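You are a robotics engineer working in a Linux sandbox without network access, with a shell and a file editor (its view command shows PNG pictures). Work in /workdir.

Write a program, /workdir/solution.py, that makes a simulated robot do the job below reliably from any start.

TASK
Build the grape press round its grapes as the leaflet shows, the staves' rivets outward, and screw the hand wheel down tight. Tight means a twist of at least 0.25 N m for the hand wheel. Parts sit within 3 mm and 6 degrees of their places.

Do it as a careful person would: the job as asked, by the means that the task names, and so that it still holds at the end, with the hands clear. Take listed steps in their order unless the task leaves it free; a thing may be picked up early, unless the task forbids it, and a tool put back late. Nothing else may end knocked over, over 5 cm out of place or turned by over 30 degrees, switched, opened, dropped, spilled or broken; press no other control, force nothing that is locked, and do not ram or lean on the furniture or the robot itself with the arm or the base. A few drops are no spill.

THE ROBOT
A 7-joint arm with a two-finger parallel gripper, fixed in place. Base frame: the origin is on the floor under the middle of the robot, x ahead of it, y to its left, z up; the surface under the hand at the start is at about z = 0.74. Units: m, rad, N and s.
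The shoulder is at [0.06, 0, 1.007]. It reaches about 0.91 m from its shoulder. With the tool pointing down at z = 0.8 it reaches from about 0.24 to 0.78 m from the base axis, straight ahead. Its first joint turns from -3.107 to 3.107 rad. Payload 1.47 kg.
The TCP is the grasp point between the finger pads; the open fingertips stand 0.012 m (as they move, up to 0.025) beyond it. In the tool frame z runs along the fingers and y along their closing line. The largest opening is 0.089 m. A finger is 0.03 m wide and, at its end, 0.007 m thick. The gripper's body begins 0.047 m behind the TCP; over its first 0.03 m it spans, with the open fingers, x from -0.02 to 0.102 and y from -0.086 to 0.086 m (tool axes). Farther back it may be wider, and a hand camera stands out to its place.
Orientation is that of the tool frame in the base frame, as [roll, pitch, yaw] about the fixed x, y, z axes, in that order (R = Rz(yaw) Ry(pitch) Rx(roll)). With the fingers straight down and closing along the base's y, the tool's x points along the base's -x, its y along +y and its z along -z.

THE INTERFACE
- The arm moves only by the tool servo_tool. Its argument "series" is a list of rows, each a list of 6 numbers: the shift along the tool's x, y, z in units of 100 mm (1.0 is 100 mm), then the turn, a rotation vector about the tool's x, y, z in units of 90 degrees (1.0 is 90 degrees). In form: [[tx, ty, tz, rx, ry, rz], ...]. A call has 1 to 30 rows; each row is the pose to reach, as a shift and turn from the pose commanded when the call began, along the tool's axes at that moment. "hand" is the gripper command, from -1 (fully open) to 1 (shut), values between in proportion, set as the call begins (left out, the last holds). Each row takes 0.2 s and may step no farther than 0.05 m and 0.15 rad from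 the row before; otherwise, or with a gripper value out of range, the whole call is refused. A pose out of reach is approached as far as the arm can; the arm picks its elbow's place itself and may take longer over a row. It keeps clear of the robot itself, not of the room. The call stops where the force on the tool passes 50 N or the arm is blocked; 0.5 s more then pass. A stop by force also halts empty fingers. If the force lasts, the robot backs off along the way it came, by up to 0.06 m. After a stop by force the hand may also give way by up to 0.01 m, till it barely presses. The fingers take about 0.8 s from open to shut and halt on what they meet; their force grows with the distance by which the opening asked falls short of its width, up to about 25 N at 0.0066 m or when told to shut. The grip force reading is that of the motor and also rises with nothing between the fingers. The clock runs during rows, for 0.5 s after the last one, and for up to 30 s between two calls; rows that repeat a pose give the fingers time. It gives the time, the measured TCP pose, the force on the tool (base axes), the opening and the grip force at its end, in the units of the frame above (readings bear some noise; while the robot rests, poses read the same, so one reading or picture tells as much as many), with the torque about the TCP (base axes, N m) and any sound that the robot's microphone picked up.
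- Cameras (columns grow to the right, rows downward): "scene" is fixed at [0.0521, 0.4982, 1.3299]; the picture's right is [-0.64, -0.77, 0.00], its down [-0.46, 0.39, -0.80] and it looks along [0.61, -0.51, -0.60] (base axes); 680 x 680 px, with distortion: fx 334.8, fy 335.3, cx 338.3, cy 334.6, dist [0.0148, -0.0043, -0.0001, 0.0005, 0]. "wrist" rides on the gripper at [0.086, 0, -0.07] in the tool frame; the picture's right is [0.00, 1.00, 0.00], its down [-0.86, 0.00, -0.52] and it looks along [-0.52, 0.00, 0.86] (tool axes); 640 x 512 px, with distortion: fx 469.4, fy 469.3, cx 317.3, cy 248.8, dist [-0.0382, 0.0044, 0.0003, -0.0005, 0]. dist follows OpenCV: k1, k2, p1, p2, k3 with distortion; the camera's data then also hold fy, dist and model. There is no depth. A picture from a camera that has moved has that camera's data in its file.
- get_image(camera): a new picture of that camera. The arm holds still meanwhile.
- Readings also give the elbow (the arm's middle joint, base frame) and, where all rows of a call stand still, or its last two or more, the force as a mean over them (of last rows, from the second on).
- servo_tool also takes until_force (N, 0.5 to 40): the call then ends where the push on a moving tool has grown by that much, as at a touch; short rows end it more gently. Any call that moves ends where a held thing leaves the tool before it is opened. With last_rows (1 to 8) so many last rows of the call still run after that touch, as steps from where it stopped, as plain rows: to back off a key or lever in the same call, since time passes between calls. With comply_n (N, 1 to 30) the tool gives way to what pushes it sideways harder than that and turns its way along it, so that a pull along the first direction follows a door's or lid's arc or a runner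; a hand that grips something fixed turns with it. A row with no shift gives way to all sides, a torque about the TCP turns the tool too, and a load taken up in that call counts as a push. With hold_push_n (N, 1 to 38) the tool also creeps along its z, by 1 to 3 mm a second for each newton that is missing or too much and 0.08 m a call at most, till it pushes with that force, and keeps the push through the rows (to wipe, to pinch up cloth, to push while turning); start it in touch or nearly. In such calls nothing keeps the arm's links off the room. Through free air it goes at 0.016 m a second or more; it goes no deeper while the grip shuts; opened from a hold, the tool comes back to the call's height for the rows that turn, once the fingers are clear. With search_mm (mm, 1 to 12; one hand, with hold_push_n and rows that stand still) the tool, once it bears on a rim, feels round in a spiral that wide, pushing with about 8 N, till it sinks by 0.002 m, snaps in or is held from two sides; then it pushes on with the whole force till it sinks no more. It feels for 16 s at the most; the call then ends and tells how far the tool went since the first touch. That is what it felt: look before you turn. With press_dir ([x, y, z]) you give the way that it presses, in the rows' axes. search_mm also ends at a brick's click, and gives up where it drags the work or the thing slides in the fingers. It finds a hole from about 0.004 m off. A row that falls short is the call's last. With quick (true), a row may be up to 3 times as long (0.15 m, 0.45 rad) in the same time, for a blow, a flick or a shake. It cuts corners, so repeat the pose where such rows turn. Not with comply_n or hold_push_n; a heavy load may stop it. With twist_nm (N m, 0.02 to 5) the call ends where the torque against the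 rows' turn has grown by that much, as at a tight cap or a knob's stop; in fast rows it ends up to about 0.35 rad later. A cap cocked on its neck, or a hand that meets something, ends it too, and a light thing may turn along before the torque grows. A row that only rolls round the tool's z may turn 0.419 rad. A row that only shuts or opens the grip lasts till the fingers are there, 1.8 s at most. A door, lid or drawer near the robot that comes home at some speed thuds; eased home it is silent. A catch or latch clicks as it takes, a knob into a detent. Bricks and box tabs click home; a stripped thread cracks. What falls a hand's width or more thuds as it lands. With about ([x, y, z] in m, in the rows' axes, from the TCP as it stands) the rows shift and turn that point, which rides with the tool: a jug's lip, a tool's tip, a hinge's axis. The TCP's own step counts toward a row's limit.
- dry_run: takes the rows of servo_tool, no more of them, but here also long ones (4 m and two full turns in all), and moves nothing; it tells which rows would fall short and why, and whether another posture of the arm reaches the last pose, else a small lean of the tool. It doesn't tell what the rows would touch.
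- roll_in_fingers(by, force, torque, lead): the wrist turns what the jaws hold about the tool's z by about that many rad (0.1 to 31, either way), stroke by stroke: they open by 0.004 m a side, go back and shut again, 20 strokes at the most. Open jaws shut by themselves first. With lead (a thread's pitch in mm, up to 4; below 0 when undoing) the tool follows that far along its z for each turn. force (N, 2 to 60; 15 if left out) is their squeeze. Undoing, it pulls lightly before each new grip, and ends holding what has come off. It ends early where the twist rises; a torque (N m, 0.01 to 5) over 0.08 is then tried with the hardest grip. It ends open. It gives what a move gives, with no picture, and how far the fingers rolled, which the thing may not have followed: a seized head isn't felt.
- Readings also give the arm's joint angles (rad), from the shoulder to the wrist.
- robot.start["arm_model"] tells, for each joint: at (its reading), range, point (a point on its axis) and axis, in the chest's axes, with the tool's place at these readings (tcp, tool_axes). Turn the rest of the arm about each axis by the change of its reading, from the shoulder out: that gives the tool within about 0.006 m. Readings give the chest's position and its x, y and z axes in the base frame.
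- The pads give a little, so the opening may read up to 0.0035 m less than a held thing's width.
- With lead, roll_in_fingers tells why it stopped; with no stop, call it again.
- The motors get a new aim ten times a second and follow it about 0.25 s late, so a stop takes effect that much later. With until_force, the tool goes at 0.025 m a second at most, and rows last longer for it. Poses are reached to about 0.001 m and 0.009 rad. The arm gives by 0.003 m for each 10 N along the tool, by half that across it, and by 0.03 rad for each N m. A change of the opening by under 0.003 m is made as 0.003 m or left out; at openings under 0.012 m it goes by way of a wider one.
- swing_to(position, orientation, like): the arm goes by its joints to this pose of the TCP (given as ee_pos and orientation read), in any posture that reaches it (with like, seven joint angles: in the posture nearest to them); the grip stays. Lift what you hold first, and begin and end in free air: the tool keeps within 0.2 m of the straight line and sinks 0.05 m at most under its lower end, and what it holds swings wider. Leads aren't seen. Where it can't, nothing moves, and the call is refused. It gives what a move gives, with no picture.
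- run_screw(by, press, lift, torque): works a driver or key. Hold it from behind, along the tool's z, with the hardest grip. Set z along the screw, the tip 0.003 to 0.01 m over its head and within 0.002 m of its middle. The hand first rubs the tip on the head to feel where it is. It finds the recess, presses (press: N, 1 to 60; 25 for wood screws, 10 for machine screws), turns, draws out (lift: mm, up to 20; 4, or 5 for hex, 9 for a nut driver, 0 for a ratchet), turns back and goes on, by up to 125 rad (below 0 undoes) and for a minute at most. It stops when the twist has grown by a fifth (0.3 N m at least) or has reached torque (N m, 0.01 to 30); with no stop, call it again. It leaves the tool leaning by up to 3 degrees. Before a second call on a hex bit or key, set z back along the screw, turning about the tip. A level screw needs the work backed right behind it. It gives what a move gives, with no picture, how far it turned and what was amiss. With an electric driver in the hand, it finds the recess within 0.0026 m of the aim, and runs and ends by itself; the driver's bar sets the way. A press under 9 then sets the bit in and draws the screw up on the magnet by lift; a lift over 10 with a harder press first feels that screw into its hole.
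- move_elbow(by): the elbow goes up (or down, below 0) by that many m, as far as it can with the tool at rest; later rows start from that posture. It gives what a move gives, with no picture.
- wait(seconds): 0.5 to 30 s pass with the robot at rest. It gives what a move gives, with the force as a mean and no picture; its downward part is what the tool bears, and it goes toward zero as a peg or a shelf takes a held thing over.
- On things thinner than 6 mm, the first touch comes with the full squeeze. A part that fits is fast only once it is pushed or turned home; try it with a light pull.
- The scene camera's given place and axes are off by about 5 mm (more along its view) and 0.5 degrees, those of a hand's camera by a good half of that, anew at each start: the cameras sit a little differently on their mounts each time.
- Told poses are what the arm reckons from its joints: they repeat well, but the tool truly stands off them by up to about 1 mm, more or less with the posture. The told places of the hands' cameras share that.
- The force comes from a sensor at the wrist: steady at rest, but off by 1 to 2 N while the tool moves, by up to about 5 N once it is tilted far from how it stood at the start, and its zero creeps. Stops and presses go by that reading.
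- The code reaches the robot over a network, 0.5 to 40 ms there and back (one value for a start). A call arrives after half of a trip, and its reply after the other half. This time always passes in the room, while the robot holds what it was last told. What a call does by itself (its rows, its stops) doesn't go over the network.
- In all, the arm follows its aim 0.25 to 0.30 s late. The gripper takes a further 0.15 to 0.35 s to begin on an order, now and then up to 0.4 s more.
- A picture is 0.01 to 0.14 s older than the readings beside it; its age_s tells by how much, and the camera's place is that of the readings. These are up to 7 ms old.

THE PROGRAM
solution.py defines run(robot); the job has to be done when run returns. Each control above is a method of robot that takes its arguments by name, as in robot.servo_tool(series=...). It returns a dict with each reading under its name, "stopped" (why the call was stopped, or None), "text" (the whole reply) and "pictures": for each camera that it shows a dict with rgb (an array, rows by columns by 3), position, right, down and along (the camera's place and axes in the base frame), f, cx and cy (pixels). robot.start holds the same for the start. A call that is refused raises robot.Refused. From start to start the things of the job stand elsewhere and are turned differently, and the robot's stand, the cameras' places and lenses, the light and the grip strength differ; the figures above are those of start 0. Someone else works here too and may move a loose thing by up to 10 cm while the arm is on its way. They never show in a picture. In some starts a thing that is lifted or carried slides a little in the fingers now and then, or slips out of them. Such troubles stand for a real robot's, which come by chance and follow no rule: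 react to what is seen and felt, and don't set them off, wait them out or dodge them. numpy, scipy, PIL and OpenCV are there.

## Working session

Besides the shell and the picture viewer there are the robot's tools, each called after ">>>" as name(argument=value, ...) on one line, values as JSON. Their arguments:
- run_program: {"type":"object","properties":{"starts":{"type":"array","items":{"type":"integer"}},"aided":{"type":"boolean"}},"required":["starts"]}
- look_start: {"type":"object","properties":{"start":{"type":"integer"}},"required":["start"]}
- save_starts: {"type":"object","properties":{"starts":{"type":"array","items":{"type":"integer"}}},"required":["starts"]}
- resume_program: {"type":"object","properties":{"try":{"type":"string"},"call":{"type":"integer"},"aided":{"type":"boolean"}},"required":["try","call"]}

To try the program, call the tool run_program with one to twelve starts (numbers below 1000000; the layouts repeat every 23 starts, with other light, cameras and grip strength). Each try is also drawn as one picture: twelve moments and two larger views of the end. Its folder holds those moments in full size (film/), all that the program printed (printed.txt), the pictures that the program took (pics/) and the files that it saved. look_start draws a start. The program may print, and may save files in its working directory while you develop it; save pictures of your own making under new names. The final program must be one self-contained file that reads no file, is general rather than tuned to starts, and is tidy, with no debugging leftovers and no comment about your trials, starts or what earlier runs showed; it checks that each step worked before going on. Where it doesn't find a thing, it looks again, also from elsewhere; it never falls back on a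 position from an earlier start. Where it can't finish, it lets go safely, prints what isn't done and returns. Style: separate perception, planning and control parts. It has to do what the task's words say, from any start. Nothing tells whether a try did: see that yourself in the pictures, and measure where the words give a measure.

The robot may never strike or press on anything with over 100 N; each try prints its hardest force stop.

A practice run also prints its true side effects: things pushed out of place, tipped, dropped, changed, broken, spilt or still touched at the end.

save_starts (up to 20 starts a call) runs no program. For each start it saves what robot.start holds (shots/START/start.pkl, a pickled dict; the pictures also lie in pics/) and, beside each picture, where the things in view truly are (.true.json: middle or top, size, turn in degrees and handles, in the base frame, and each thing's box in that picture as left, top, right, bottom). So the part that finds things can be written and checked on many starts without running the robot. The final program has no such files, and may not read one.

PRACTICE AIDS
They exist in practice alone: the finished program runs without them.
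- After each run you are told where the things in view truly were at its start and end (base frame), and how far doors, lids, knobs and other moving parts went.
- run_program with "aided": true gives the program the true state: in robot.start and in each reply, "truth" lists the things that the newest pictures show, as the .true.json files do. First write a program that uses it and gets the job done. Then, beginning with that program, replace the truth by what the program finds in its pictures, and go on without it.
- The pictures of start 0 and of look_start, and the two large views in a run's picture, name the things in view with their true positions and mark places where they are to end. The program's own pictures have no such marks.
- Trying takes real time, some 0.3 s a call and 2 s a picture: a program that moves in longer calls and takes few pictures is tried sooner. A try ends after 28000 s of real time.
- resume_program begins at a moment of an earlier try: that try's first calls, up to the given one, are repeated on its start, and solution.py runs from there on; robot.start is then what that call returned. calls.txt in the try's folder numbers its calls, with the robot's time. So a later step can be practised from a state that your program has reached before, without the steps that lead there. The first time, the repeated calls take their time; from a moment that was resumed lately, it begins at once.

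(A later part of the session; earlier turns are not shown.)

```bash
cd /workdir && cat src/f_control.py src/g_scout.py
```

```text
# ======================================================================================
# Control: the arm
# ======================================================================================

class Setback(Exception):
    """A step didn't work; it may be tried again."""


class Impasse(Exception):
    """The job can't go on."""


@contextmanager
def noting_setbacks(subject):
    try:
        yield
    except Setback as setback:
        print(f"{subject}: {setback}")


class Arm:
    """Motions of the tool. `aim` is the commanded pose, kept in step with the readings."""

    def __init__(self, robot):
        self.robot = robot
        self.reading = robot.start
        self.aim = self.pose
        self.holding = False

    @property
    def pose(self):
        axes = Rotation.from_euler("xyz", self.reading["orientation"]).as_matrix()
        return Pose(self.reading["ee_pos"], axes)

    @property
    def opening(self):
        return self.reading["grip_width"]

    @property
    def twist(self):
        """The torque on the tool about the upright."""
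        return self.reading["ft_torque"][2]

    @property
    def elbow_astray(self):
        """Whether the elbow has drifted far to the side."""
        return abs(self.reading["joint angles"][2]) > 1.1

    def call(self, control, **arguments):
        """Runs one control and returns why it stopped, or None."""
        try:
            self.reading = getattr(self.robot, control)(**arguments)
        except self.robot.Refused as refusal:
            raise Setback(f"{control} was refused: {refusal}") from None
        stop, self.aim = self.reading["stopped"], self.pose
        if self.holding and ("left the tool" in (stop or "") or self.opening < 2 * MM):
            self.holding = False
            raise Setback("the part left the fingers")
        return stop

    def follow(self, poses, opening=None, **options):
        """Runs through the poses and returns why it stopped early, or None."""
        if opening is not None:
            options["hand"] = float(np.clip(1 - 2 * opening / FULL_OPENING, -1, 1))
        poses = list(poses)
        while poses:
            origin, rows = self.aim.inverse(), []
            while poses and len(rows) < 30:
                step = origin * poses[0]
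                swing = turn_vector(step.R)
                if rows and np.linalg.norm(swing) > 2.8:
                    break
                rows.append(np.r_[step.p * 10, swing / (np.pi / 2)].tolist())
                target = poses.pop(0)
            stop = self.call("servo_tool", series=rows, **options)
            if not stop and np.linalg.norm(self.pose.p - target.p) > 8 * MM:
                stop = "the pose wasn't reached"
            if stop:
                return stop
            self.aim = between(target, self.pose, min(1.0, 0.25 + np.linalg.norm(rows[-1]) / 1.5))
        return None

    def travel(self, poses, opening=None):
        """Runs through free air and comes to rest."""
        stop = self.follow(poses + poses[-1:], opening)
        if stop:
            raise Setback(stop)

    @property
    def stride(self):
        return (28 if self.holding else 46) * MM

    def move(self, goal, opening=None):
        self.travel(straight(self.aim, goal, self.stride, self.holding), opening)

    def sweep(self, goal, opening=None):
        self.travel(arc(self.aim, goal, self.stride, self.holding), opening)

    def touch(self, goal, force, detour=lambda pose: pose):
        """Moves until the force has grown that much; tells whether it did."""
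        way = [detour(pose) for pose in straight(self.aim, goal, 4.5 * MM)]
        return self.follow(way, until_force=force) is not None

    def settle(self, goal):
        """Takes out what is left of a small level error."""
        for _ in range(3):
            error = (goal.p - self.pose.p) * (1, 1, 0)
            if 0.5 * MM < np.linalg.norm(error) < 3 * MM:
                self.follow([self.aim.shifted(error)] * 2)

    def set_fingers(self, opening):
        self.holding = False
        self.follow([self.aim] * 3, opening)

    def swing(self, goal, joints):
        self.call("swing_to", position=goal.p.tolist(), like=joints.tolist(),
                  orientation=Rotation.from_matrix(goal.R).as_euler("xyz").tolist())

    def picture(self):
        return self.robot.get_image(camera="wrist")["pictures"]["wrist"]


# ======================================================================================
# Control: looking about
# ======================================================================================

class Scout:
    """Takes the camera round and keeps the room's list of things up to date."""

    FOUND = 0.5               # silhouette score from which a part counts as seen
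    RACK_FOUND = 0.3
    PRESENT = 0.55            # share of a part that has to show its colour
    ALL_ROUND = ((0, 0.5), (1.6, 0), (2.4, 0.2), (0, 0.12), (-1.6, 0), (-2.4, 0.2))   # roll, pitch

    def __init__(self, arm, planner):
        self.arm, self.planner, self.room = arm, planner, planner.room
        self.white, self.mount = None, Pose()

    def shot(self):
        return self.arm.picture(), self.arm.pose, self.arm.opening

    def develop(self, shots):
        return [View(picture, self.white, self.mount, tool, opening)
                for picture, tool, opening in shots]

    def look(self):
        return self.develop([self.shot()])[0]

    def go(self, goal, opening=None, grip=None):
        """Travels clear of all things, with the fingers at that opening or holding the grip."""
        if self.arm.elbow_astray and not grip:
            self.perch()
        self.travel(goal, opening, grip)

    def travel(self, goal, opening, grip=None):
        if grip:
            points, margin = grip.bulk(), Planner.CARRY_MARGIN
        else:
            points, margin = gripper_points(round(max(opening, self.arm.opening) / MM)), Planner.PATH_MARGIN
        corners = goal and self.planner.route(self.arm.pose, goal, points, margin)
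        if not corners:
            raise Setback("there is no clear path")
        first, last = corners
        if np.linalg.norm(first.p - self.arm.pose.p) > MM:
            self.arm.move(first)
        self.arm.sweep(last, opening)
        if last is not goal:
            self.arm.move(goal)

    @staticmethod
    def high_pose(angle, pitch=0.0):
        return Pose(SHOULDER + heading(angle) * 0.53 + UP * (TABLE + 0.43), tool_axes(angle, pitch))

    def perch(self):
        """Goes high over the table, and brings the elbow up there."""
        pose = self.high_pose(np.clip(azimuth(self.arm.pose.p), -0.8, 0.8), 0.4)
        self.travel(pose, self.arm.opening)
        self.arm.swing(pose, self.planner.kinematics.solve(pose))

    def shot_of(self, target, distance, roll=0.0, pitch=0.5):
        self.go(self.planner.viewpoint(target, distance, roll, pitch), FULL_OPENING)
        return self.shot()

    def views_round(self, spot, angles=ALL_ROUND, distance=0.35):
        """Views of a spot, from those of the sides that can be got to."""
        shots = []
        for angle in angles:
            with noting_setbacks("looking round"):
                shots.append(self.shot_of(spot, distance, *angle))
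        return self.develop(shots) or [self.look()]

    def sweep_table(self, spread=0.8):
        """Pictures of the whole table; the tool has to be high above it."""
        angles = np.linspace(-spread, spread, 9) * (-1 if self.arm.pose.p[1] > 0 else 1)
        poses = [self.high_pose(angle, 0.4 if k % 2 else 0.8) for k, angle in enumerate(angles)]
        self.arm.swing(poses[0], self.planner.kinematics.solve(poses[0]))
        shots = []
        for pose in poses:
            self.arm.sweep(pose, FULL_OPENING)
            shots.append(self.shot())
        return shots

    # ---- the first survey

    def survey(self):
        shots = self.sweep_table()
        self.white = table_colour([picture for picture, _, _ in shots])
        if not self.find_furniture(self.develop(shots)):
            shots += self.sweep_table(1.1)
            if not self.find_furniture(self.develop(shots)):
                raise Setback("the press and its two racks weren't found")
        shots += self.calibrate_on_press(shots)
        views = self.develop(shots)
        for rack in self.room.loose(RACK):
            self.orient_rack(rack, views)
        for step in STEPS[1:]:
            self.find_parts(step.kind, len(step.places), views)
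        self.room.mark_table()

    def find_furniture(self, views):
        room = self.room
        room.things = []
        for score, pose in Finder(views, []).anywhere(PRESS)[:1]:
            if score > self.FOUND:
                room.press = room.add(PRESS, pose)
        for score, pose in Finder(views, room.things).anywhere(PRINTS, np.linspace(-1, 1, 21))[:1]:
            if score > self.RACK_FOUND:
                room.add(LEAFLET, pose)
        for score, pose in Finder(views, room.things).anywhere(stocked_rack(RACK_SLOTS))[:2]:
            if score > self.RACK_FOUND:
                rack = room.add(RACK, pose)
                for slot in RACK_SLOTS:
                    room.add(STAVE, pose * slot, rack=rack, slot=slot)
        return room.press in room.things and len(room.loose(RACK)) == 2

    def calibrate_on_press(self, earlier):
        """Looks at the press from all round, for its pose and for the camera's true seat."""
        press, others = self.room.press, self.room.without(self.room.press)
        shots = [self.shot_of(press.pose(UP * 60 * MM), 0.35, *angle) for angle in self.ALL_ROUND]
        press.pose, self.mount, fit = calibrate(self.develop(earlier + shots), press, others)
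        if fit < 0.6:
            raise Setback("the press couldn't be measured")
        views = self.develop(shots)
        press.pose = max((press.pose * Pose(R=socket.R) for socket in SOCKETS),
                         key=lambda pose: spout_and_feet_seen(views, pose))
        return shots

    def orient_rack(self, rack, views):
        """Finds out which way the rivets face, looking from the rack's ends if need be."""
        others = self.room.without(rack, *self.room.staves_in(rack))
        outward = np.sign((rack.pose.p - self.room.press.pose.p) @ rack.pose.R[:, 0])
        ends = [rack.pose((side * outward * 70 * MM, 0, 0)) for side in (1, -1)]
        while True:
            ways = [refine(views, Thing(stocked_rack(RACK_SLOTS), rack.pose * Pose.flat(0, 0, 0, yaw)),
                           others)[0] for yaw in (0, np.pi)]
            rivets = [rivets_seen(views, [Thing(STAVE, way * slot) for slot in RACK_SLOTS], others)
                      for way in ways]
            if (max(rivets) > 0.02 and min(rivets) < 0.01) or not ends:
                return self.set_rack(rack, ways[int(np.argmax(rivets))])
            views = views + self.develop([self.shot_of(ends.pop(0) + UP * 60 * MM, 0.3)])

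    def set_rack(self, rack, pose):
        rack.pose = pose
        for stave in self.room.staves_in(rack):
            stave.pose = pose * stave.slot

    def find_parts(self, kind, count, views):
        """Adds up to so many parts of the kind that the views show."""
        for score, pose in Finder(views, self.room.things).anywhere(kind)[:count]:
            if score > self.FOUND:
                self.room.add(kind, refine(views, Thing(kind, pose), self.room.things)[0])

    # ---- looking again

    def relocate(self, thing, views, reach, swing):
        """Measures the thing anew if it is within reach of where it was; tells whether it is."""
        group, sought, least = [thing], thing, self.FOUND
        if thing.rack:
            staves = self.room.staves_in(thing.rack)
            group, least = staves + [thing.rack], self.RACK_FOUND
            sought = Thing(stocked_rack(tuple(stave.slot for stave in staves)), thing.rack.pose)
        others = self.room.without(*group)
        finder = Finder(views, others)
        swing = min(swing, np.pi / (2 if thing.rack else sought.kind.folds))
        score, pose = finder.near(sought.kind, sought.pose, reach, np.arange(-swing, swing + 0.01, 0.1))
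        if reach > 20 * MM:
            score, pose = finder.near(sought.kind, pose, 15 * MM, np.linspace(-0.15, 0.15, 7))
        if score < least:
            return False
        pose, _ = refine(views, Thing(sought.kind, pose), others, reaches=(10, 6, 4, 2, 2))
        if thing.rack:
            self.set_rack(thing.rack, pose)
        else:
            thing.pose = pose
        return True

    def confirm(self, thing):
        """Takes a picture from here, and tells whether the thing is about where it was."""
        views, others = [self.look()], self.room.without(thing)
        on_table = thing.rack or self.room.on_table(thing)
        if not (on_table and self.relocate(thing, views, 10 * MM, 0.1)):
            pose, fit = refine(views, thing, others, (2 * MM, 2 * MM, 0, 0, 0, 0.03))
            if fit > 0.3 and not thing.rack:
                thing.pose = pose
            elif on_table:
                return False
        return colour_seen(views, thing, others) > self.PRESENT

    def find_moved(self, thing):
        """Looks for a thing that has been pushed about on the table; tells whether it is found."""
        upright = thing.kind is not STAVE and thing.pose.tilt < 0.05 and self.room.on_table(thing)
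        if not (thing.rack or upright):
            return False
        views, was = self.views_round(thing.middle, self.ALL_ROUND[:2], 0.42), thing.middle
        found = self.relocate(thing, views, 0.13, np.pi)
        if np.linalg.norm(thing.middle - was) > 15 * MM:
            thing.failed_holds.clear()
        return found and colour_seen(views, thing, self.room.without(thing)) > self.PRESENT

    def pick_out(self, kind, views, centre, reach, cell):
        """Adds a part that lies anyhow within reach of the centre and returns it, or None."""
        known = self.room.without()
        for spot in Carving(views, known, kind, centre, reach, cell).bright_spots():
            central = np.linalg.norm(spot - centre) < 90 * MM and len(views) <= len(self.ALL_ROUND)
            close = views if central else self.views_round(spot)
            pose = Carving(close, known, kind, spot, 2 * kind.shape.radius + 15 * MM, 3 * MM).best_pose()
            if pose and colour_seen(close, Thing(kind, pose), known) > self.PRESENT:
                thing = self.room.add(kind, pose)
                self.room.note_place(thing)
                return thing
        return None

    def find_fallen(self, thing):
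        """Looks all round for a thing that may lie anyhow; forgets it unless it is found."""
        self.room.things.remove(thing)
        over_press = np.linalg.norm((thing.middle - self.room.press.middle)[:2]) < 0.1
        spot = np.array([*thing.middle[:2], TABLE + (0.1 if over_press else 0.04)])
        found = self.pick_out(thing.kind, self.views_round(spot), spot, 0.33, 6 * MM)
        if found and np.linalg.norm(found.middle - thing.middle) < 15 * MM:
            found.failed_holds = thing.failed_holds
        return found

    def find_again(self, thing):
        """The thing as it lies now, or None."""
        return thing if self.find_moved(thing) else self.find_fallen(thing)

    def search_table(self, kind):
        """Looks over the whole table for one more part of the kind."""
        for spread in (0.9, 1.15, 0.7):
            self.perch()
            views, count = self.develop(self.sweep_table(spread)), len(self.room.things)
            if kind is not STAVE:
                self.find_parts(kind, 1, views)
            if len(self.room.things) > count or self.pick_out(kind, views, (0.55, 0, TABLE), 0.7, 8 * MM):
                return
        raise Impasse(f"no {kind.name} was found")

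    # ---- checking the work

    def measure_seat(self, thing, views, least):
        """Measures a part in the press and notes whether it is in its place; tells whether it could."""
        others = self.room.without(thing)
        pose, fit = (thing.pose, 1.0) if thing.kind is STAVE else seat_pose(views, thing, others)
        if fit < least or colour_seen(views, Thing(thing.kind, pose), others) < self.PRESENT:
            return False
        thing.pose = pose
        self.room.note_place(thing)
        return True

    def check_seat(self, thing, view):
        """Makes sure that a part sits in its place; else it is found, and counts as loose."""
        if self.measure_seat(thing, [view], 0.3) and thing.place:
            return
        views = [view] + self.views_round(thing.middle, self.ALL_ROUND[1:5:3], 0.27)
        if not self.measure_seat(thing, views, 0.3):
            self.find_fallen(thing)

    def inspect_press(self):
        """Sees after a mishap whether the parts that lie free in the press are still in place."""
        room = self.room
        parts = [thing for thing in room.of_kind(PLATE, BLOCK, BRIDGE) if thing.place]
        views = parts and self.views_round(room.press.middle, self.ALL_ROUND[:2] + self.ALL_ROUND[4:5], 0.3)
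        for thing in parts:
            if not (self.measure_seat(thing, views, 0.5) or colour_seen(views, thing, room.without(thing)) > 0.3):
                thing.place = None
            if not thing.place:
                return room.loosen_above(thing)
```

```bash
cd /workdir && cat src/h_job.py; cat dbg.py x_drop.py x_s.py; cat x_c.py
```

```text
# ======================================================================================
# Control: the job
# ======================================================================================

class Builder:
    TOUCH = 5.0               # N
    TIGHT = 0.35              # N m
    PATIENCE = 14             # moves without headway
    PROBES = ((0, 0), (0, 0), (0, 2), (0, -2), (2, 0), (-2, 0))       # mm along the part's x and y

    def __init__(self, robot):
        self.arm, self.room = Arm(robot), Room()
        self.planner = Planner(Kinematics(robot.start), self.room)
        self.scout = Scout(self.arm, self.planner)
        self.grip = None      # on the part that is being handled

    def build(self):
        """Works through the leaflet until it is done, or nothing more comes of trying."""
        self.scout.survey()
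        fruitless = best = 0
        while self.room.open_steps() and fruitless < self.PATIENCE:
            step = self.room.open_steps()[0]
            with noting_setbacks(step.kind.name):
                self.advance(step)
            if self.grip:
                self.recover()
            placed = sum(thing.place is not None for thing in self.room.things)
            fruitless, best = 0 if placed > best else fruitless + 1, max(best, placed)

    def advance(self, step):
        """Moves one part to its place, or to a spot from where it can go there."""
        if not self.room.loose(step.kind):
            return self.scout.search_table(step.kind)
        move = self.approach(step)
        if move.grip.width == 0:
            self.rake(move)
        elif move.place is None:
            self.take(move)
            self.set_aside(move)
        else:
            self.take(move)
            self.build_in(move, step)
        if move.place and step.kind is not WHEEL:
            self.check_seats(move.grip.thing)

    def build_in(self, move, step):
        if move.slides:
            self.arm.touch(move.tool.raised(move.grip.tool.p[2] - move.tool.p[2]), 3 * self.TOUCH)
        else:
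            self.set_in(move, step)
        if step.kind is WHEEL:
            self.screw_down(move)
        else:
            self.let_go(move)

    def check_seats(self, thing):
        """Sees that the part sits in its place, and that it hasn't pushed its fellow out of its own."""
        view = self.scout.look()
        fellows = [other for other in self.room.of_kind(thing.kind) if other.place and other.kind is not STAVE]
        for part in [thing] + fellows:
            self.scout.check_seat(part, view)

    def recover(self):
        """Frees the hand after a setback, and sees where things are now."""
        grip, lifted = self.grip, self.room.held
        with noting_setbacks(grip.thing.kind.name):
            move = self.arm.holding and self.planner.parking_move(grip)
            if move:
                self.set_aside(move)
        with noting_setbacks(grip.thing.kind.name):
            if self.grip:
                self.let_go_here()
                self.scout.find_again(grip.thing)
            if lifted and np.linalg.norm((lifted.middle - self.room.press.middle)[:2]) < 0.2:
                self.scout.inspect_press()

    def let_go_here(self):
        """Lowers what the fingers may hold until it rests, opens them and rises."""
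        arm, grip, lifted = self.arm, self.grip, self.room.held
        self.grip = self.room.held = None
        if arm.holding:
            arm.holding = False
            arm.touch(Pose((*arm.pose.p[:2], TABLE), arm.pose.R), self.TOUCH)
        if lifted:
            lifted.pose = arm.pose * grip.hold.inverse()
        arm.set_fingers(min(max(arm.opening + 6 * MM, grip.release), FULL_OPENING))
        way_out = straight(arm.pose, arm.pose.raised(60 * MM), 12 * MM)
        if not lifted and near(arm.pose, grip.tool, 6 * MM, 0.1):
            way_out = map(grip.way_in, way_out)
        arm.follow(way_out)

    def withdraw(self):
        if self.grip:
            self.let_go_here()
        self.scout.perch()

    # ---- taking a part

    def approach(self, step):
        """Hovers over a part until fresh pictures bear out the plan; returns the move."""
        thing, sightings = None, 0
        for _ in range(6):
            move = self.planner.plan(step, thing) or (sightings and move.followed())
            if not move:
                self.scout.find_again(thing or self.room.loose(step.kind)[0])
                raise Setback("no grip was found")
            grip, sightings = move.grip, sightings if move.grip.thing is thing else 0
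            hover = self.planner.hover(grip.entry, gripper_points(round(grip.opening / MM)), 70 * MM)
            if sightings and hover and near(hover, self.arm.pose, 12 * MM, 0.3):
                return move
            self.scout.go(hover, grip.opening)
            if sightings > 1:
                return move
            if self.scout.confirm(grip.thing):
                thing, sightings = grip.thing, sightings + 1
            else:
                thing, sightings = self.scout.find_again(grip.thing), 0
                if thing is None or thing.place:
                    break
        raise Setback("it isn't where it was seen")

    def take(self, move):
        grip = self.grip = move.grip
        grip.thing.failed_holds.append(grip.hold)         # it counts as failed until it has worked
        self.pinch(grip)
        if not move.slides:
            self.lift(grip)
        grip.thing.failed_holds.clear()

    def descend(self, grip):
        top = Pose((*grip.tool.p[:2], self.arm.aim.p[2]), grip.tool.R)
        self.arm.move(grip.way_in(top), grip.opening)
        self.arm.follow(map(grip.way_in, straight(top, grip.tool, 4.5 * MM)), until_force=self.TOUCH)
        if self.arm.pose.p[2] > grip.tool.p[2] + 2 * MM:
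            raise Setback("the fingers met something on their way down")

    def pinch(self, grip):
        arm = self.arm
        self.descend(grip)
        arm.set_fingers(0.0)
        if abs(arm.opening - grip.width) > 3.5 * MM:
            raise Setback(f"the fingers closed to {arm.opening / MM:.0f} mm")
        grip.hold = grip.hold * grip.tool.inverse() * arm.pose

    def lift(self, grip):
        """Raises the part a little, and puts it back if it doesn't come along as it should."""
        arm, thing = self.arm, grip.thing
        start, width, rack = arm.aim, arm.opening, thing.rack
        arm.holding, self.room.held, thing.rack = True, thing, None
        if np.any(grip.escape):
            arm.move(arm.pose.raised(2 * MM))
            arm.move(arm.pose.shifted(grip.escape))
        caught = arm.touch(arm.pose.raised(22 * MM), 3 * self.TOUCH)
        if caught or abs(arm.opening - width) > 1.2 * MM:
            arm.touch(start, self.TOUCH)
            arm.holding, self.room.held, thing.rack = False, None, rack
            raise Setback("it is caught" if caught else "it slid in the fingers")

    def rake(self, move):
        self.grip = move.grip
        self.descend(move.grip)
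        self.arm.touch(move.tool, 3 * self.TOUCH)
        self.rise(move)

    # ---- setting it down

    def carry(self, move, least):
        """Takes the part to over its goal, and sees how it sits in the fingers."""
        grip = move.grip
        self.scout.go(self.planner.hover(move.tool, grip.bulk(), least, Planner.CARRY_MARGIN), grip=grip)
        grip.hold = hold_seen(self.scout.look(), grip, self.room.without())

    def line_up(self, move, least, probe=(0, 0)):
        """Brings the part, as it sits in the fingers, square over its goal."""
        tool = move.tool.shifted(move.goal.R @ (*probe, 0) * MM)
        hover = self.planner.hover(tool, move.grip.bulk(), least)
        if not (hover and near(hover, self.arm.pose, 0.1, 0.6)):
            raise Setback("it sits askew in the fingers")
        self.arm.move(hover)
        return tool

    def lower(self, move, tool, detour=lambda pose: pose):
        """Lowers the part till it touches; returns how far over its goal that is."""
        touched = self.arm.touch(tool.raised(0 if move.drop else -10 * MM), self.TOUCH, detour)
        if not (touched or move.drop):
            raise Setback("it found nothing to rest on")
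        return self.arm.pose.p[2] - tool.p[2]

    def let_go(self, move):
        self.arm.set_fingers(max(move.grip.release, self.arm.opening))
        self.rise(move)

    def rise(self, move):
        move.grip.thing.pose = move.goal
        self.grip = self.room.held = None
        self.arm.move(self.planner.lifted(self.arm.pose, self.arm.pose.p[2] + 90 * MM) or self.arm.pose)

    def set_aside(self, move):
        self.carry(move, 30 * MM)
        if not self.planner.can_set(move, 3 * MM, MM):
            raise Setback("it sits askew in the fingers")
        self.lower(move, self.line_up(move, 20 * MM))
        self.let_go(move)

    def set_in(self, move, step):
        """Lowers the part into its place; where it bears on a rim, tries again a little aside."""
        def lead_in(pose):
            over_entry = (pose.p[2] - move.tool.p[2] - step.entry) / MM
            return pose.shifted(move.goal.R @ X * step.lead_in
                                * np.interp(over_entry, (-25, -8, 8, 25), (0, 1, 1, 0)))

        arm, grip, taken = self.arm, move.grip, move.grip.hold
        for probe in self.PROBES:
            least = max(step.entry - move.drop, 0) + 12 * MM
            self.carry(move, least)
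            margins = np.array((2.4, 2.0, 1.5, 1.0) if step.tipped else (1.0,)) * MM
            if not (lean_of(move.goal * grip.hold) < step.lean + 0.15
                    and abs(grip.hold.p[2] - taken.p[2]) < step.slide
                    and any(self.planner.can_set(move, step.drop + 4 * MM, margin) for margin in margins)):
                raise Setback("it sits askew in the fingers")
            left = self.lower(move, self.line_up(move, least, probe), lead_in)
            if step.tipped:
                arm.settle(move.tool)
            if left < 2.5 * MM or (step.kind is WHEEL and left < step.entry + 1 * MM):
                return
            if step.kind is STAVE and left < step.entry - move.drop - 1 * MM and self.let_sink(move):
                return
            arm.move(arm.pose.raised(10 * MM))
        raise Setback("it doesn't go in")

    def let_sink(self, move):
        """Opens round a stave that is in its socket's mouth and follows it down; takes it again
        if it doesn't sink."""
        self.arm.set_fingers(move.grip.release)
        if not self.arm.touch(move.tool, self.TOUCH):
            return True
        self.arm.set_fingers(0.0)
        self.arm.holding = True
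        return False

    # ---- the hand wheel

    def screw_down(self, move):
        """Spins the wheel down its thread; if it binds early, backs it off and tries again."""
        arm, grip = self.arm, move.grip
        for attempt in range(3):
            if attempt:
                arm.touch(Pose(move.tool.p + UP * left, arm.aim.R), self.TOUCH)
                arm.call("roll_in_fingers", by=-2 * np.pi, lead=-2, force=20)
            for _ in range(5):
                arm.holding = False
                if arm.call("roll_in_fingers", by=4 * np.pi, lead=2, torque=self.TIGHT + 0.05, force=20):
                    break
            tight, left = self.takes_twist(grip), self.height_left(move)
            if tight and abs(left) < 3 * MM:
                break
        self.rise(move)
        self.scout.check_seat(grip.thing, self.scout.look())
        for wheel in self.room.of_kind(WHEEL):
            wheel.place = wheel.place if tight and abs(left) < 3 * MM else None
            if not wheel.place and np.linalg.norm(wheel.pose.p - move.goal.p) < 20 * MM:
                raise Impasse("the hand wheel is on its thread, but didn't come down tight")

    def height_left(self, move):
        """Feels with the shut fingers how far over its place the wheel stands."""
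        arm = self.arm
        top = Pose(move.goal(UP * (2 * WHEEL.shape.half_size[2] + fingertip(0.0))), arm.aim.R)
        arm.move(top.raised(25 * MM))
        arm.set_fingers(0.0)
        arm.touch(top.raised(-5 * MM), self.TOUCH)
        left = arm.pose.p[2] - top.p[2]
        arm.move(top.raised(25 * MM))
        arm.set_fingers(move.grip.width + 18 * MM)
        return left

    def takes_twist(self, grip):
        """Whether the wheel, gripped hard and turned little by little, bears the twist."""
        arm, free, twist = self.arm, self.arm.twist, 0.0
        arm.set_fingers(0.0)
        for _ in range(25 if abs(arm.opening - grip.width) < 3.5 * MM else 0):
            arm.follow([arm.aim * Pose.flat(0, 0, 0, 0.005)] * 2)
            twist = arm.twist - free
            if twist > self.TIGHT:
                break
        arm.set_fingers(grip.width + 14 * MM)
        return twist > self.TIGHT


def run(robot):
    builder = Builder(robot)
    try:
        builder.build()
    except (Setback, Impasse) as trouble:
        print(trouble)
    with noting_setbacks("withdrawing"):
        builder.withdraw()
    missing = [step.kind.name for step in builder.room.open_steps()]
    print(f"Not done: {', '.join(missing)}." if missing else "The press is built and tight.")


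# ---------------------------------------------------------------- DEBUG TAIL
import pickle as _pk, json as _js, time as _tm
_log=open('log.txt','w',buffering=1); _S={'n':0,'t':0,'views':[],'room':None,'truth':None}
_print=print
def L(*a): _print(f"[{_S['n']} t{_S['t']:.0f}]",*a,file=_log)
def print(*a):
    L('PRINT',*a);_S['p']=_S.get('p',0)+1
    if _S['p']<5 or 'Not done' in str(a[0]) or 'is built' in str(a[0]): _print(f"[{_S['n']}]",*[str(x)[:110] for x in a])
def F(p): return f'({p.p[0]*1e3:.1f},{p.p[1]*1e3:.1f},{(p.p[2]-TABLE)*1e3:.1f},{np.degrees(p.yaw):.1f},t{np.degrees(p.tilt):.1f})'
def D(a,b,c=np.zeros(3)): return f'd{((a(c)-b(c))*1e3).round(1).tolist()}r{np.degrees(turn_vector(a.R@b.R.T)).round(1).tolist()}'
_call=Arm.call
def _c(self,control,**k):
    _S['n']+=1
    try: return _call(self,control,**k)
    finally:
        r=self.reading;_S['t']=r['time']
        L(' ',control,len(k.get('series',[])),{a:(round(b,2) if isinstance(b,float) else b) for a,b in k.items() if a not in('series','position','like','orientation')},F(self.pose),'w%.1f'%(r['grip_width']*1e3),'F',r['force'],r['ft_torque'],'J3 %.1f'%r['joint angles'][2],r['stopped'] or '',*[f'SOUND {v}' for a,v in r.items() if 'sound' in a and v])
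Arm.call=_c
def _pic(self):
    _S['n']+=1;r=self.robot.get_image(camera='wrist');_S['truth']=r.get('truth')
    room=_S['room'];_S['views'].append(dict(n=_S['n'],tool=(self.pose.p,self.pose.R),opening=self.opening,truth=r.get('truth'),white=_S['scout'].white,mount=(_S['scout'].mount.p,_S['scout'].mount.R),things=[(t.kind.name,t.pose.p,t.pose.R,t.place is not None) for t in room.things]))
    _pk.dump(_S['views'],open('views.pkl','wb'));L('  picture');return r['pictures']['wrist']
Arm.picture=_pic
def _wrap(o,name,after):
    f=getattr(o,name) if not isinstance(o,dict) else o[name]
    def g(*a,**k):
        t=_tm.process_time();r=f(*a,**k);s=after(r,*a,**k)
        if s: L(name,s,f'{_tm.process_time()-t:.1f}s')
        return r
    o.__setitem__(name,g) if isinstance(o,dict) else setattr(o,name,g)
def _init(r,self,arm,pl): _S['room']=pl.room;_S['scout']=self
_wrap(Scout,'__init__',_init)
_wrap(Finder,'near',lambda r,s,k,g,reach,sw: len(s.views)<3 and f'{k.name} {r[0]:.2f} {D(r[1],g)}')
_wrap(Finder,'anywhere',lambda r,s,k,*a: f'{k.name} '+' '.join(f'{x:.2f}{F(p)}' for x,p in r[:3]))
def _hs(r,v,g,o):
    k,h,w=g.thing.kind,g.hold,g.width
    _S['views'][-1]['hold']=(k.name,h.p,h.R,w,r.p,r.R);_pk.dump(_S['views'],open('views.pkl','wb'))
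    return f'{k.name} origin {D(r.inverse(),h.inverse())} at pads {D(r.inverse(),h.inverse(),h(UP*0.014))}'
_wrap(globals(),'hold_seen',_hs)
_wrap(globals(),'calibrate',lambda r,*a: f'{F(r[0])} {(r[1].p*1e3).round(1)} {(turn_vector(r[1].R)*1e3).round(1)} {r[2]:.2f}')
_wrap(globals(),'rivets_seen',lambda r,*a: f'{r:.2f}')
_wrap(Planner,'next_move',lambda r,s,t,*a: f'{t.kind.name} '+('NONE' if r is None else f'from {F(t.pose)} lean {lean_of(r.grip.tool):.2f} roll {roll_of(r.grip.tool):.1f} open {r.grip.opening*1e3:.0f} esc {np.round(r.grip.escape,3)} to {F(r.goal)} drop {r.drop*1e3:.0f} {"ASIDE" if r.place is None else ""}{"SLIDE" if r.slides else ""}'))
_wrap(Builder,'height_left',lambda r,*a: f'left {r*1e3:.1f}')
_wrap(Builder,'lower',lambda r,*a: f'left {r*1e3:.1f}')
_wrap(globals(),'colour_seen',lambda r,v,t,o: r<0.85 and f'{t.kind.name} {r:.2f}')
def _tr(pose,kind):
    T=[t for v in _S['views'][-6:] for t in v['truth'] or [] if 'centre' in t]
    if not T: return ''
    m=pose(kind.shape.middle);t=min(T,key=lambda t:np.linalg.norm(m-t['centre']))
    return f" | truth {t['name'][:12]} d{((m-t['centre'])*1e3).round(1).tolist()} yaw {t.get('yaw')} tilt {t.get('tilt')}"
_wrap(Carving,'best_pose',lambda r,s: f'{s.kind.name} '+(f'{F(r)} up {r.R[2].round(2).tolist()}{_tr(r,s.kind)}' if r else 'NONE'))
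_wrap(globals(),'seat_pose',lambda r,v,t,o: f'{t.kind.name} n{len(v)} fit {r[1]:.2f} {D(r[0],t.pose,t.shape.middle)}{_tr(r[0],t.kind)}')
_wrap(Room,'note_place',lambda r,s,t: not r and f'{t.kind.name} NOT IN PLACE')
_wrap(Planner,'parking_move',lambda r,s,g: f'{g.thing.kind.name} '+(F(r.goal) if r else 'NONE'))
_refine=refine
def refine(v,t,*a,**k):
    r=_refine(v,t,*a,**k)
    if __import__('sys')._getframe(1).f_code.co_name not in ('fitted','best_pose'): L('refine',f'{t.kind.name} {F(r[0])} fit {r[1]:.2f} {D(r[0],t.pose,t.shape.middle)}')
    return r
_lg=Builder.let_go
def _letgo(self,m):
    if m.tipped: L('release',D(self.arm.pose*m.grip.hold.inverse(),m.goal,m.grip.thing.shape.middle),'held',m.grip.hold.p[0].round(3),'drop',m.drop)
    return _lg(self,m)
Builder.let_go=_letgo

# ---- test harness: lets go of parts on purpose, at random moments of a carry
def _inject(chances,limit=1):
    rng=np.random.default_rng(int(abs(_S['seed'])*1e6)%2**31);count={}
    travel=Arm.travel
    def tr(self,poses,opening=None):
        held=_S['room'].held
        if held: _S.setdefault('far',any(np.linalg.norm((t.middle-SHOULDER)[:2])>0.85 for t in _S['room'].of_kind(WHEEL)))
        if self.holding and held and not _S['far'] and len(poses)>3 and count.get(held.kind.name,0)<LIMITS.get(held.kind.name,1) and rng.random()<chances.get(held.kind.name,0)*len(poses)/25:
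            count[held.kind.name]=count.get(held.kind.name,0)+1
            k=rng.integers(1,len(poses));self.follow(poses[:k]);self.holding=False
            self.follow((poses[k:]+poses[-1:]*3)[:3],self.opening+0.012)
            L('INJECTED DROP',held.kind.name,F(self.pose));raise Setback('injected drop')
        return travel(self,poses,opening)
    Arm.travel=tr
_run=run
def run(robot):
    _S['seed']=sum(robot.start['joint angles'])+float(robot.start['pictures']['wrist']['f'])
    _inject(CHANCES);_run(robot)

CHANCES={'stave':0.35};LIMITS={'stave':5}
_adv=Builder.advance
def _advance(self,step):
    if step.kind is not STAVE: raise Impasse('STAVES DONE')
    return _adv(self,step)
Builder.advance=_advance

CHANCES={'stave':0.35};LIMITS={'stave':5}
del STEPS[1:]
```

```bash
cd /workdir && sed -n 212,232p src/e_planning.py; cat ed.py lg.sh ev.sh t9.py t11.py t14.py t15.py; ls runs | tail -30
```

```text
    def can_enter(self, grip):
        """Whether the open fingers get round the thing; finds the slant at which they do."""
        thing, tool, wide = grip.thing, grip.tool, gripper_points(round(grip.opening / MM))
        steepest = UP - tool.R[:, 1] * tool.R[2, 1]
        for way in (steepest, -tool.R[:, 2]):
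            grip.slant = way / way[2] * (1, 1, 0) * grip.STRETCH
            passing = [grip.way_in(tool.raised(height * MM))(wide) for height in (10, 25, 50)]
            if (self.gripper_fits(tool, grip, grip.opening, grip.margin, grip.way_in)
                    and thing.shape.distance(thing.pose.inverse()(np.vstack(passing))).min() > 0):
                return self.reaches(grip.entry.raised(self.LIFT))
        return False

    @lru_cache(maxsize=3000)
    def can_take(self, grip):
        """Whether the grip can be done; finds the shift that frees a thing under an overhang."""
        thing, fingers = grip.thing, gripper_points(round(grip.width / MM))
        if not (thing.shape.distance(grip.hold(fingers)).min() > -2.2 * MM
                and self.can_enter(grip) and self.reaches(grip.tool)):
            return False
        if thing.rack:
            return True
def sub(f,a,b):
    f=[x for x in __import__('glob').glob(f'/workdir/src/{f}*')+[f]][0]
    s=open(f).read(); assert s.count(a)==1,(f,s.count(a),a); open(f,'w').write(s.replace(a,b))
def cut(f,a,b,new=''):
    f=[x for x in __import__('glob').glob(f'/workdir/src/{f}*')+[f]][0]
    s=open(f).read(); i=s.index(a); j=s.index(b,i) if b else len(s); open(f,'w').write(s[:i]+new+s[j:])
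#!/bin/bash
# lg.sh RUN FROM TO
awk -v a=$2 -v b=$3 '{n=substr($1,2)+0; if(n>=a&&n<=b) print}' runs/*$1/log.txt | grep -v '  picture' | cut -c1-200 | sed "s/ t[0-9]*\]/]/; s/servo_tool/s/; s/ \[[-0-9., ]*\] J3 [-0-9.]*//; s/stopped in row \([0-9]*\): the force on the tool changed.*/touch\1/; s/, /,/g; s/ [0-9.]*s$//; s/'until_force': /uf/; s/'hand': /h/; s/origin.*at pads//; s/esc \[0. 0. 0.\]//; s/  */ /g"
#!/bin/bash
# ev.sh RUN [FROM TO]
awk -v a=${2:-0} -v b=${3:-99999} '{n=substr($1,2)+0; if(n>=a&&n<=b) print}' runs/*$1/log.txt | grep -E "PRINT|INJECTED|best_pose|ASIDE|NONE|SLIDE|parking|NOT IN|height_left|SOUND" | sed "s/ t[0-9]*\]/]/; s/, /,/g; s/ [0-9].[0-9]s$//; s/esc \[0.\? 0.\? 0.\?\]//; s/ up \[[^]]*\]//; s/next_move //; s/ drop 0//; s/,t0.0//g; s/| truth oak stave/| T/; s/  */ /g" | cut -c1-170 | awk '{k=$0; sub(/^\[[0-9]*\]/,"",k); if(k!=p) print; p=k}'
from inhand import *
from start0model import S0
kin=Kinematics(S0)
def room_at(v):
    room=Room()
    for n,p,R,pl in v['things']:
        t=room.add(KINDS[n],Pose(p,R));t.place=Pose() if pl else None
    room.press=room.things[0];room.mark_table()
    for t in room.things:
        if t.place: room.note_place(t)
    return room
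if __name__=='__main__':
  for run,n in (('021_start73',309),('021_start69',410),('021_start71',385)):
    V,mk=views_of('runs/'+run);v=[x for x in V if x['n']==n][0];room=room_at(v);pl=Planner(kin,room)
    name,hp,hR,w,rp,rR=v['hold'];tool=Pose(*v['tool'])
    th=min(room.loose(BLOCK),key=lambda t:0)
    for hold in (Pose(hp,hR),Pose(rp,rR)):
        g=Grip(th,w,hold,tool);room.held=th
        goal=min((room.press.pose*p*Pose.flat(0,0,0,f) for p in STEPS[3].places for f in (0,np.pi)),key=lambda q:np.linalg.norm((q*hold).p-tool.p)+np.linalg.norm(turn_vector((q*hold).R@tool.R.T)))
        for drop in (9,10,11,12,14,18):
            m=Move(g,goal,None,True,drop*MM);out=[]
            for t in room.without():
                d=min(t.shape.distance(t.pose.inverse()(m.tool.raised(h*MM)(gripper_points(round(g.release/MM))))).min() for h in (0,10,25,45))
                if d<0.005: out.append(f'{t.kind.name} {d*1e3:.1f}')
            print(run,drop,out,pl.reaches(m.tool))
from t9 import *
def F(p): return fmt(p)
def desc(mv):
    if mv is None: return 'NONE'
    g=mv.grip;return f"{'rake' if g.width==0 else 'slide' if mv.slides else 'aside' if mv.place is None else 'direct'} {F(g.thing.pose)}->{F(mv.goal)} lean {lean_of(g.tool):.2f} tool {F(g.tool)} drop {mv.drop*1e3:.0f}"
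if __name__=='__main__':
  for run,n,kinds in (('022_start78',305,(BLOCK,WHEEL)),('022_start75',338,(BLOCK,)),('022_start70',335,(BLOCK,)),('022_start72',326,(BLOCK,))):
    V,mk=views_of('runs/'+run);v=[x for x in V if x['n']==n][0];room=room_at(v);pl=Planner(kin,room)
    for kind in kinds:
        step=next(s for s in STEPS if s.kind is kind)
        for th in room.loose(kind):
          for k in range(3):
            t=time.time();mv=pl.next_move(th,step);print(run,kind.name,desc(mv),f'{time.time()-t:.0f}s',flush=True)
            if mv is None or mv.place is not None: break
            th.pose=mv.goal
from t11 import *
run,a,b,name=sys.argv[1],int(sys.argv[2]),int(sys.argv[3]),sys.argv[4]
V,mk=views_of('runs/'+run);vs=[v for v in V if a<=v['n']<=b];room=room_at(vs[-1]);views=[mk(v) for v in vs];kind=KINDS[name]
known=room.things
T=[t for t in vs[0]['truth'] if name.split()[-1] in t['name']];print([(t['centre'],t.get('tilt')) for t in T][:2])
t=time.time();cv=Carving(views,known,kind,room.press.middle,0.33,6*MM);spots=list(cv.bright_spots());print(spots,time.time()-t)
spot=spots[0]
t=time.time();cv=Carving(views,known,kind,spot,2*kind.shape.radius+15*MM,3*MM);print(time.time()-t)
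rp=cv.rough_poses();print([(F(p),round(p.tilt,2)) for p in rp[:4]],cv.scores(np.array([p(kind.shape.middle) for p in rp]),np.array([p.R for p in rp])).round(2)[:12],time.time()-t)
p=cv.best_pose();print(p and (F(p),p.tilt,p(kind.shape.middle),colour_seen(views,Thing(kind,p),known)),time.time()-t)
ims=[draw(v,[Thing(kind,p or rp[0])]) for v in views[:3]]+[np.uint8(np.dstack([v.unexplained(kind.colours[0],known)]*3)*255) for v in views[:3]]
save('a',grid(ims,3)[::1,::1])
th=room.add(kind,p);pl=Planner(kin,room);step=next(s for s in STEPS if s.kind is kind)
for k in range(3):
    t=time.time();mv=pl.next_move(th,step);print(desc(mv),mv and mv.grip.escape,f'{time.time()-t:.0f}s',flush=True)
    if mv is None or mv.place is not None: break
    th.pose=mv.goal
from t11 import *
def chain_(room,th):
    pl=Planner(kin,room);step=next(s for s in STEPS if s.kind is th.kind)
    for k in range(4):
        t=time.time();mv=pl.next_move(th,step);print('  ',desc(mv),mv and (np.round(mv.grip.slant,3)[:2],np.round(mv.grip.escape,3)[:2],round(lean_of(mv.tool),2)),f'{time.time()-t:.0f}s',flush=True)
        if mv is None or mv.place is not None: break
        th.pose=mv.goal
if __name__=='__main__':
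  V,mk=views_of('runs/023_start82');v=[x for x in V if x['n']>510][0];room=room_at(v)
  a=np.radians(124);z=heading(a)*-1;R=np.column_stack([UP,np.cross(z,UP),z]);th=(room.loose(STAVE) or [room.add(STAVE,Pose((.606,.161,TABLE+.007),R))])[0]
  print('under tray');chain_(room,th)
  V,mk=views_of('runs/023_start85');v=[x for x in V if x['n']>250][0]
  def rest(kind,R,x,y):
    p=Pose((x,y,0),R);return p.raised(TABLE-p(kind.shape.corners)[:,2].min())
  for kind,rv in ((PLATE,(0,-np.pi+0.72,0)),(PLATE,(0,np.pi,0)),(PLATE,(0,np.pi-.78,0)),(WHEEL,(0,np.pi,0)),(WHEEL,(np.pi/2,0,0))):
    for yaw in (0,2,4):
      room=room_at(v);th=room.loose(kind)[0];th.pose=rest(kind,turn(UP*yaw)@turn(rv),0.46,0.1)
      print(kind.name,rv,yaw);chain_(room,th)
021_start72
021_start73
022_start68
022_start69
022_start70
022_start72
022_start74
022_start75
022_start76
022_start78
023_start101
023_start124
023_start80
023_start81
023_start82
023_start83
023_start84
023_start85
025_start86
025_start87
025_start88
025_start89
025_start90
025_start91
025_start92
025_start93
025_start94
025_start95
025_start96
025_start97
```

```bash
cd /workdir && ./ev.sh 025_start86 | tail -30; echo; ./ev.sh 025_start91 | tail -20; echo; ./ev.sh 025_start96 | tail -20; echo;  ./ev.sh 025_start94 | head -30
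```

```text
[330] best_pose stave (717.7,70.3,7.0,69.3,t90.0) | T d[-0.6,-0.8,0.0] yaw 51.0 tilt 90
[330] note_place stave NOT IN PLACE
[330] stave NONE
[330] stave from (717.7,70.3,7.0,69.3,t90.0) lean 0.00 roll 0.7 open 44 to (482.8,294.3,7.0,-150.0,t90.0) ASIDE
[334] stave from (719.1,70.5,7.0,69.3,t90.0) lean 0.00 roll 0.7 open 44 to (482.8,294.3,7.0,-150.0,t90.0) ASIDE
[338] PRINT stave: the part left the fingers
[357] best_pose stave (718.7,69.9,7.0,-27.9,t90.0) | T d[-0.9,-0.8,0.0] yaw 47.0 tilt 90
[357] note_place stave NOT IN PLACE
[357] stave NONE
[357] stave from (718.7,69.9,7.0,-27.9,t90.0) lean 0.00 roll 0.7 open 44 to (482.8,294.3,7.0,-150.0,t90.0) ASIDE
[361] stave from (719.8,69.9,7.0,-27.7,t90.0) lean 0.00 roll 0.7 open 44 to (482.8,294.3,7.0,-150.0,t90.0) ASIDE
[373] stave NONE
[373] stave from (482.8,294.3,7.0,-150.0,t90.0) lean 0.38 roll 0.1 open 44 to (530.4,321.8,0.0,-150.0) ASIDE
[376] stave from (483.3,294.4,7.0,-150.6,t90.0) lean 0.38 roll 0.1 open 44 to (530.4,321.8,0.0,-150.0) ASIDE
[387] stave NONE
[455] parking_move stave NONE
[473] best_pose stave (567.2,-56.3,139.3,59.3,t4.8) | T d[-0.1,-0.3,-6.5] yaw -120.0 tilt 0
[473] note_place stave NOT IN PLACE
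[473] PRINT stave: no grip was found
[473] stave NONE
[473] parking_move stave NONE
[491] best_pose stave (567.1,-56.4,139.5,59.8,t4.8) | T d[-0.2,-0.4,-6.3] yaw -120.0 tilt 0
[491] note_place stave NOT IN PLACE
[491] PRINT stave: no grip was found
[491] stave NONE
[491] parking_move stave NONE
[512] best_pose stave (564.7,-60.0,37.4,-119.9,t0.5) | T d[-0.2,-0.5,1.4] yaw -120.0 tilt 0
[512] PRINT stave: no grip was found
[512] PRINT STAVES DONE
[515] PRINT Not done: hoop,half plate,dark block,cross block,washer,hand wheel.

[476] best_pose stave (616.3,-92.0,7.0,-27.5,t90.0) | T d[1.2,-0.1,0.0] yaw -167.0 tilt 90
[476] note_place stave NOT IN PLACE
[476] PRINT stave: no grip was found
[476] stave NONE
[500] best_pose stave (616.4,-92.1,7.0,-60.5,t90.0) | T d[1.2,-0.1,0.0] yaw -167.0 tilt 90
[500] note_place stave NOT IN PLACE
[500] PRINT stave: no grip was found
[500] stave NONE
[524] best_pose stave (616.4,-92.3,7.0,-74.4,t90.0) | T d[1.2,-0.1,0.0] yaw -167.0 tilt 90
[524] note_place stave NOT IN PLACE
[524] PRINT stave: no grip was found
[524] stave NONE
[548] best_pose stave (616.4,-91.8,7.0,-28.0,t90.0) | T d[1.2,-0.1,0.0] yaw -167.0 tilt 90
[548] note_place stave NOT IN PLACE
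[548] PRINT stave: no grip was found
[548] stave NONE
[572] best_pose stave (616.4,-92.3,7.0,-47.3,t90.0) | T d[1.1,-0.0,0.0] yaw -167.0 tilt 90
[572] note_place stave NOT IN PLACE
[572] PRINT stave: no grip was found
[575] PRINT Not done: stave,hoop,half plate,dark block,cross block,washer,hand wheel.

[457] PRINT stave: the fingers met something on their way down
[477] best_pose stave (594.4,-168.0,15.1,-97.1,t87.8) | T d[116.0,-111.0,-17.0] yaw -89.0 tilt 67
[477] note_place stave NOT IN PLACE
[477] stave from (594.4,-168.0,15.1,-97.1,t87.8) lean 0.08 roll 2.5 open 44 to (709.5,-213.7,7.0,150.0,t90.0) ASIDE
[480] stave from (595.1,-167.9,15.1,-97.3,t87.8) lean 0.08 roll 2.6 open 44 to (709.5,-213.7,7.0,150.0,t90.0) ASIDE
[482] PRINT stave: the fingers met something on their way down
[502] best_pose stave (594.4,-167.7,15.4,-116.5,t87.5) | T d[116.0,-110.7,-17.0] yaw -89.0 tilt 67
[502] note_place stave NOT IN PLACE
[502] stave from (594.4,-167.7,15.4,-116.5,t87.5) lean 0.09 roll 0.6 open 44 to (614.2,-158.7,7.0,-30.0,t90.0) ASIDE
[506] stave from (594.8,-167.8,15.4,-116.4,t87.5) lean 0.43 roll 0.6 open 44 to (661.9,-186.2,0.0,30.0) ASIDE
[509] stave from (594.6,-167.8,15.4,-116.6,t87.5) lean 0.43 roll 0.6 open 44 to (661.9,-186.2,0.0,30.0) ASIDE
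[511] PRINT stave: the fingers met something on their way down
[531] best_pose stave (671.3,-130.4,15.5,80.7,t87.9) | T d[89.7,-111.5,-16.5] yaw -89.0 tilt 67
[531] note_place stave NOT IN PLACE
[531] stave from (671.3,-130.4,15.5,80.7,t87.9) lean 0.17 roll 0.6 open 44 to (494.5,-191.1,7.0,150.0,t90.0) ASIDE
[535] stave from (671.1,-131.0,15.5,80.2,t87.9) lean 0.07 roll 0.6 open 44 to (494.5,-191.1,7.0,150.0,t90.0) ASIDE
[537] PRINT stave: the fingers met something on their way down
[557] best_pose stave (674.0,-138.5,15.5,-50.7,t88.2) | T d[92.8,-120.6,-16.3] yaw -89.0 tilt 67
[557] note_place stave NOT IN PLACE
[560] PRINT Not done: stave,hoop,half plate,dark block,cross block,washer,hand wheel.

[62] PRINT stave: the part left the fingers
[85] best_pose stave (538.1,-156.4,122.4,-90.1,t0.5) | T d[-0.2,2.0,0.4] yaw -89.0 tilt 0
[85] note_place stave NOT IN PLACE
[85] stave from (538.1,-156.4,122.4,-90.1,t0.5) lean 0.54 roll 0.3 open 32 to (513.9,353.8,13.0,-60.0,t90.0) ASIDE
[88] stave from (537.0,-156.5,122.4,-89.6,t0.5) lean 0.54 roll 0.3 open 32 to (513.9,353.8,13.0,-60.0,t90.0) ASIDE
[91] PRINT stave: the fingers closed to 9 mm
[111] best_pose stave (538.2,-156.1,13.8,-90.0,t0.4) | T d[0.3,2.5,1.8] yaw -90.0 tilt 0
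[111] note_place stave NOT IN PLACE
[151] INJECTED DROP stave (607.1,18.5,286.0,60.2,t0.1)
[151] PRINT stave: injected drop
[188] best_pose stave (722.3,72.7,7.0,153.0,t90.0) | T d[-0.9,2.5,0.0] yaw -111.0 tilt 90
[188] note_place stave NOT IN PLACE
[188] stave from (722.3,72.7,7.0,153.0,t90.0) lean 0.38 roll 1.2 open 30 to (689.2,-31.5,0.0,-90.0) ASIDE
[192] stave from (723.3,72.1,7.0,153.2,t90.0) lean 0.38 roll 1.2 open 30 to (689.2,-31.5,0.0,-90.0) ASIDE
[199] INJECTED DROP stave (688.8,-31.7,173.9,10.7,t36.8)
[199] PRINT stave: injected drop
[217] best_pose stave (717.9,83.9,13.0,169.4,t90.0) | T d[-0.2,1.8,0.0] yaw 169.0 tilt 90
[217] note_place stave NOT IN PLACE
[217] stave from (717.9,83.9,13.0,169.4,t90.0) lean 0.80 roll 1.4 open 32 to (677.4,-125.2,0.0,0.0) ASIDE
[221] stave from (718.9,83.0,13.0,169.4,t90.0) lean 0.92 roll 1.4 open 32 to (677.4,-125.2,0.0,0.0) ASIDE
[227] INJECTED DROP stave (704.5,9.9,134.2,78.8,t52.6)
[227] PRINT stave: injected drop
[247] best_pose stave (730.3,93.6,13.8,163.0,t89.2) | T d[-0.3,1.9,-0.4] yaw 163.0 tilt 90
[247] note_place stave NOT IN PLACE
[247] stave from (730.3,93.6,13.8,163.0,t89.2) lean 0.38 roll 1.1 open 0 to (710.5,26.5,14.8,163.0,t89.2) ASIDESLIDE
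[269] best_pose stave (730.4,93.6,14.7,163.0,t89.3) | T d[-0.3,1.8,0.3] yaw 163.0 tilt 90
[269] note_place stave NOT IN PLACE
[269] stave from (730.4,93.6,14.7,163.0,t89.3) lean 0.38 roll 1.1 open 0 to (710.4,26.5,15.5,163.0,t89.3) ASIDESLIDE
[291] best_pose stave (730.2,93.4,15.0,163.5,t89.8) | T d[-0.3,1.6,0.1] yaw 163.0 tilt 90
[291] note_place stave NOT IN PLACE
```

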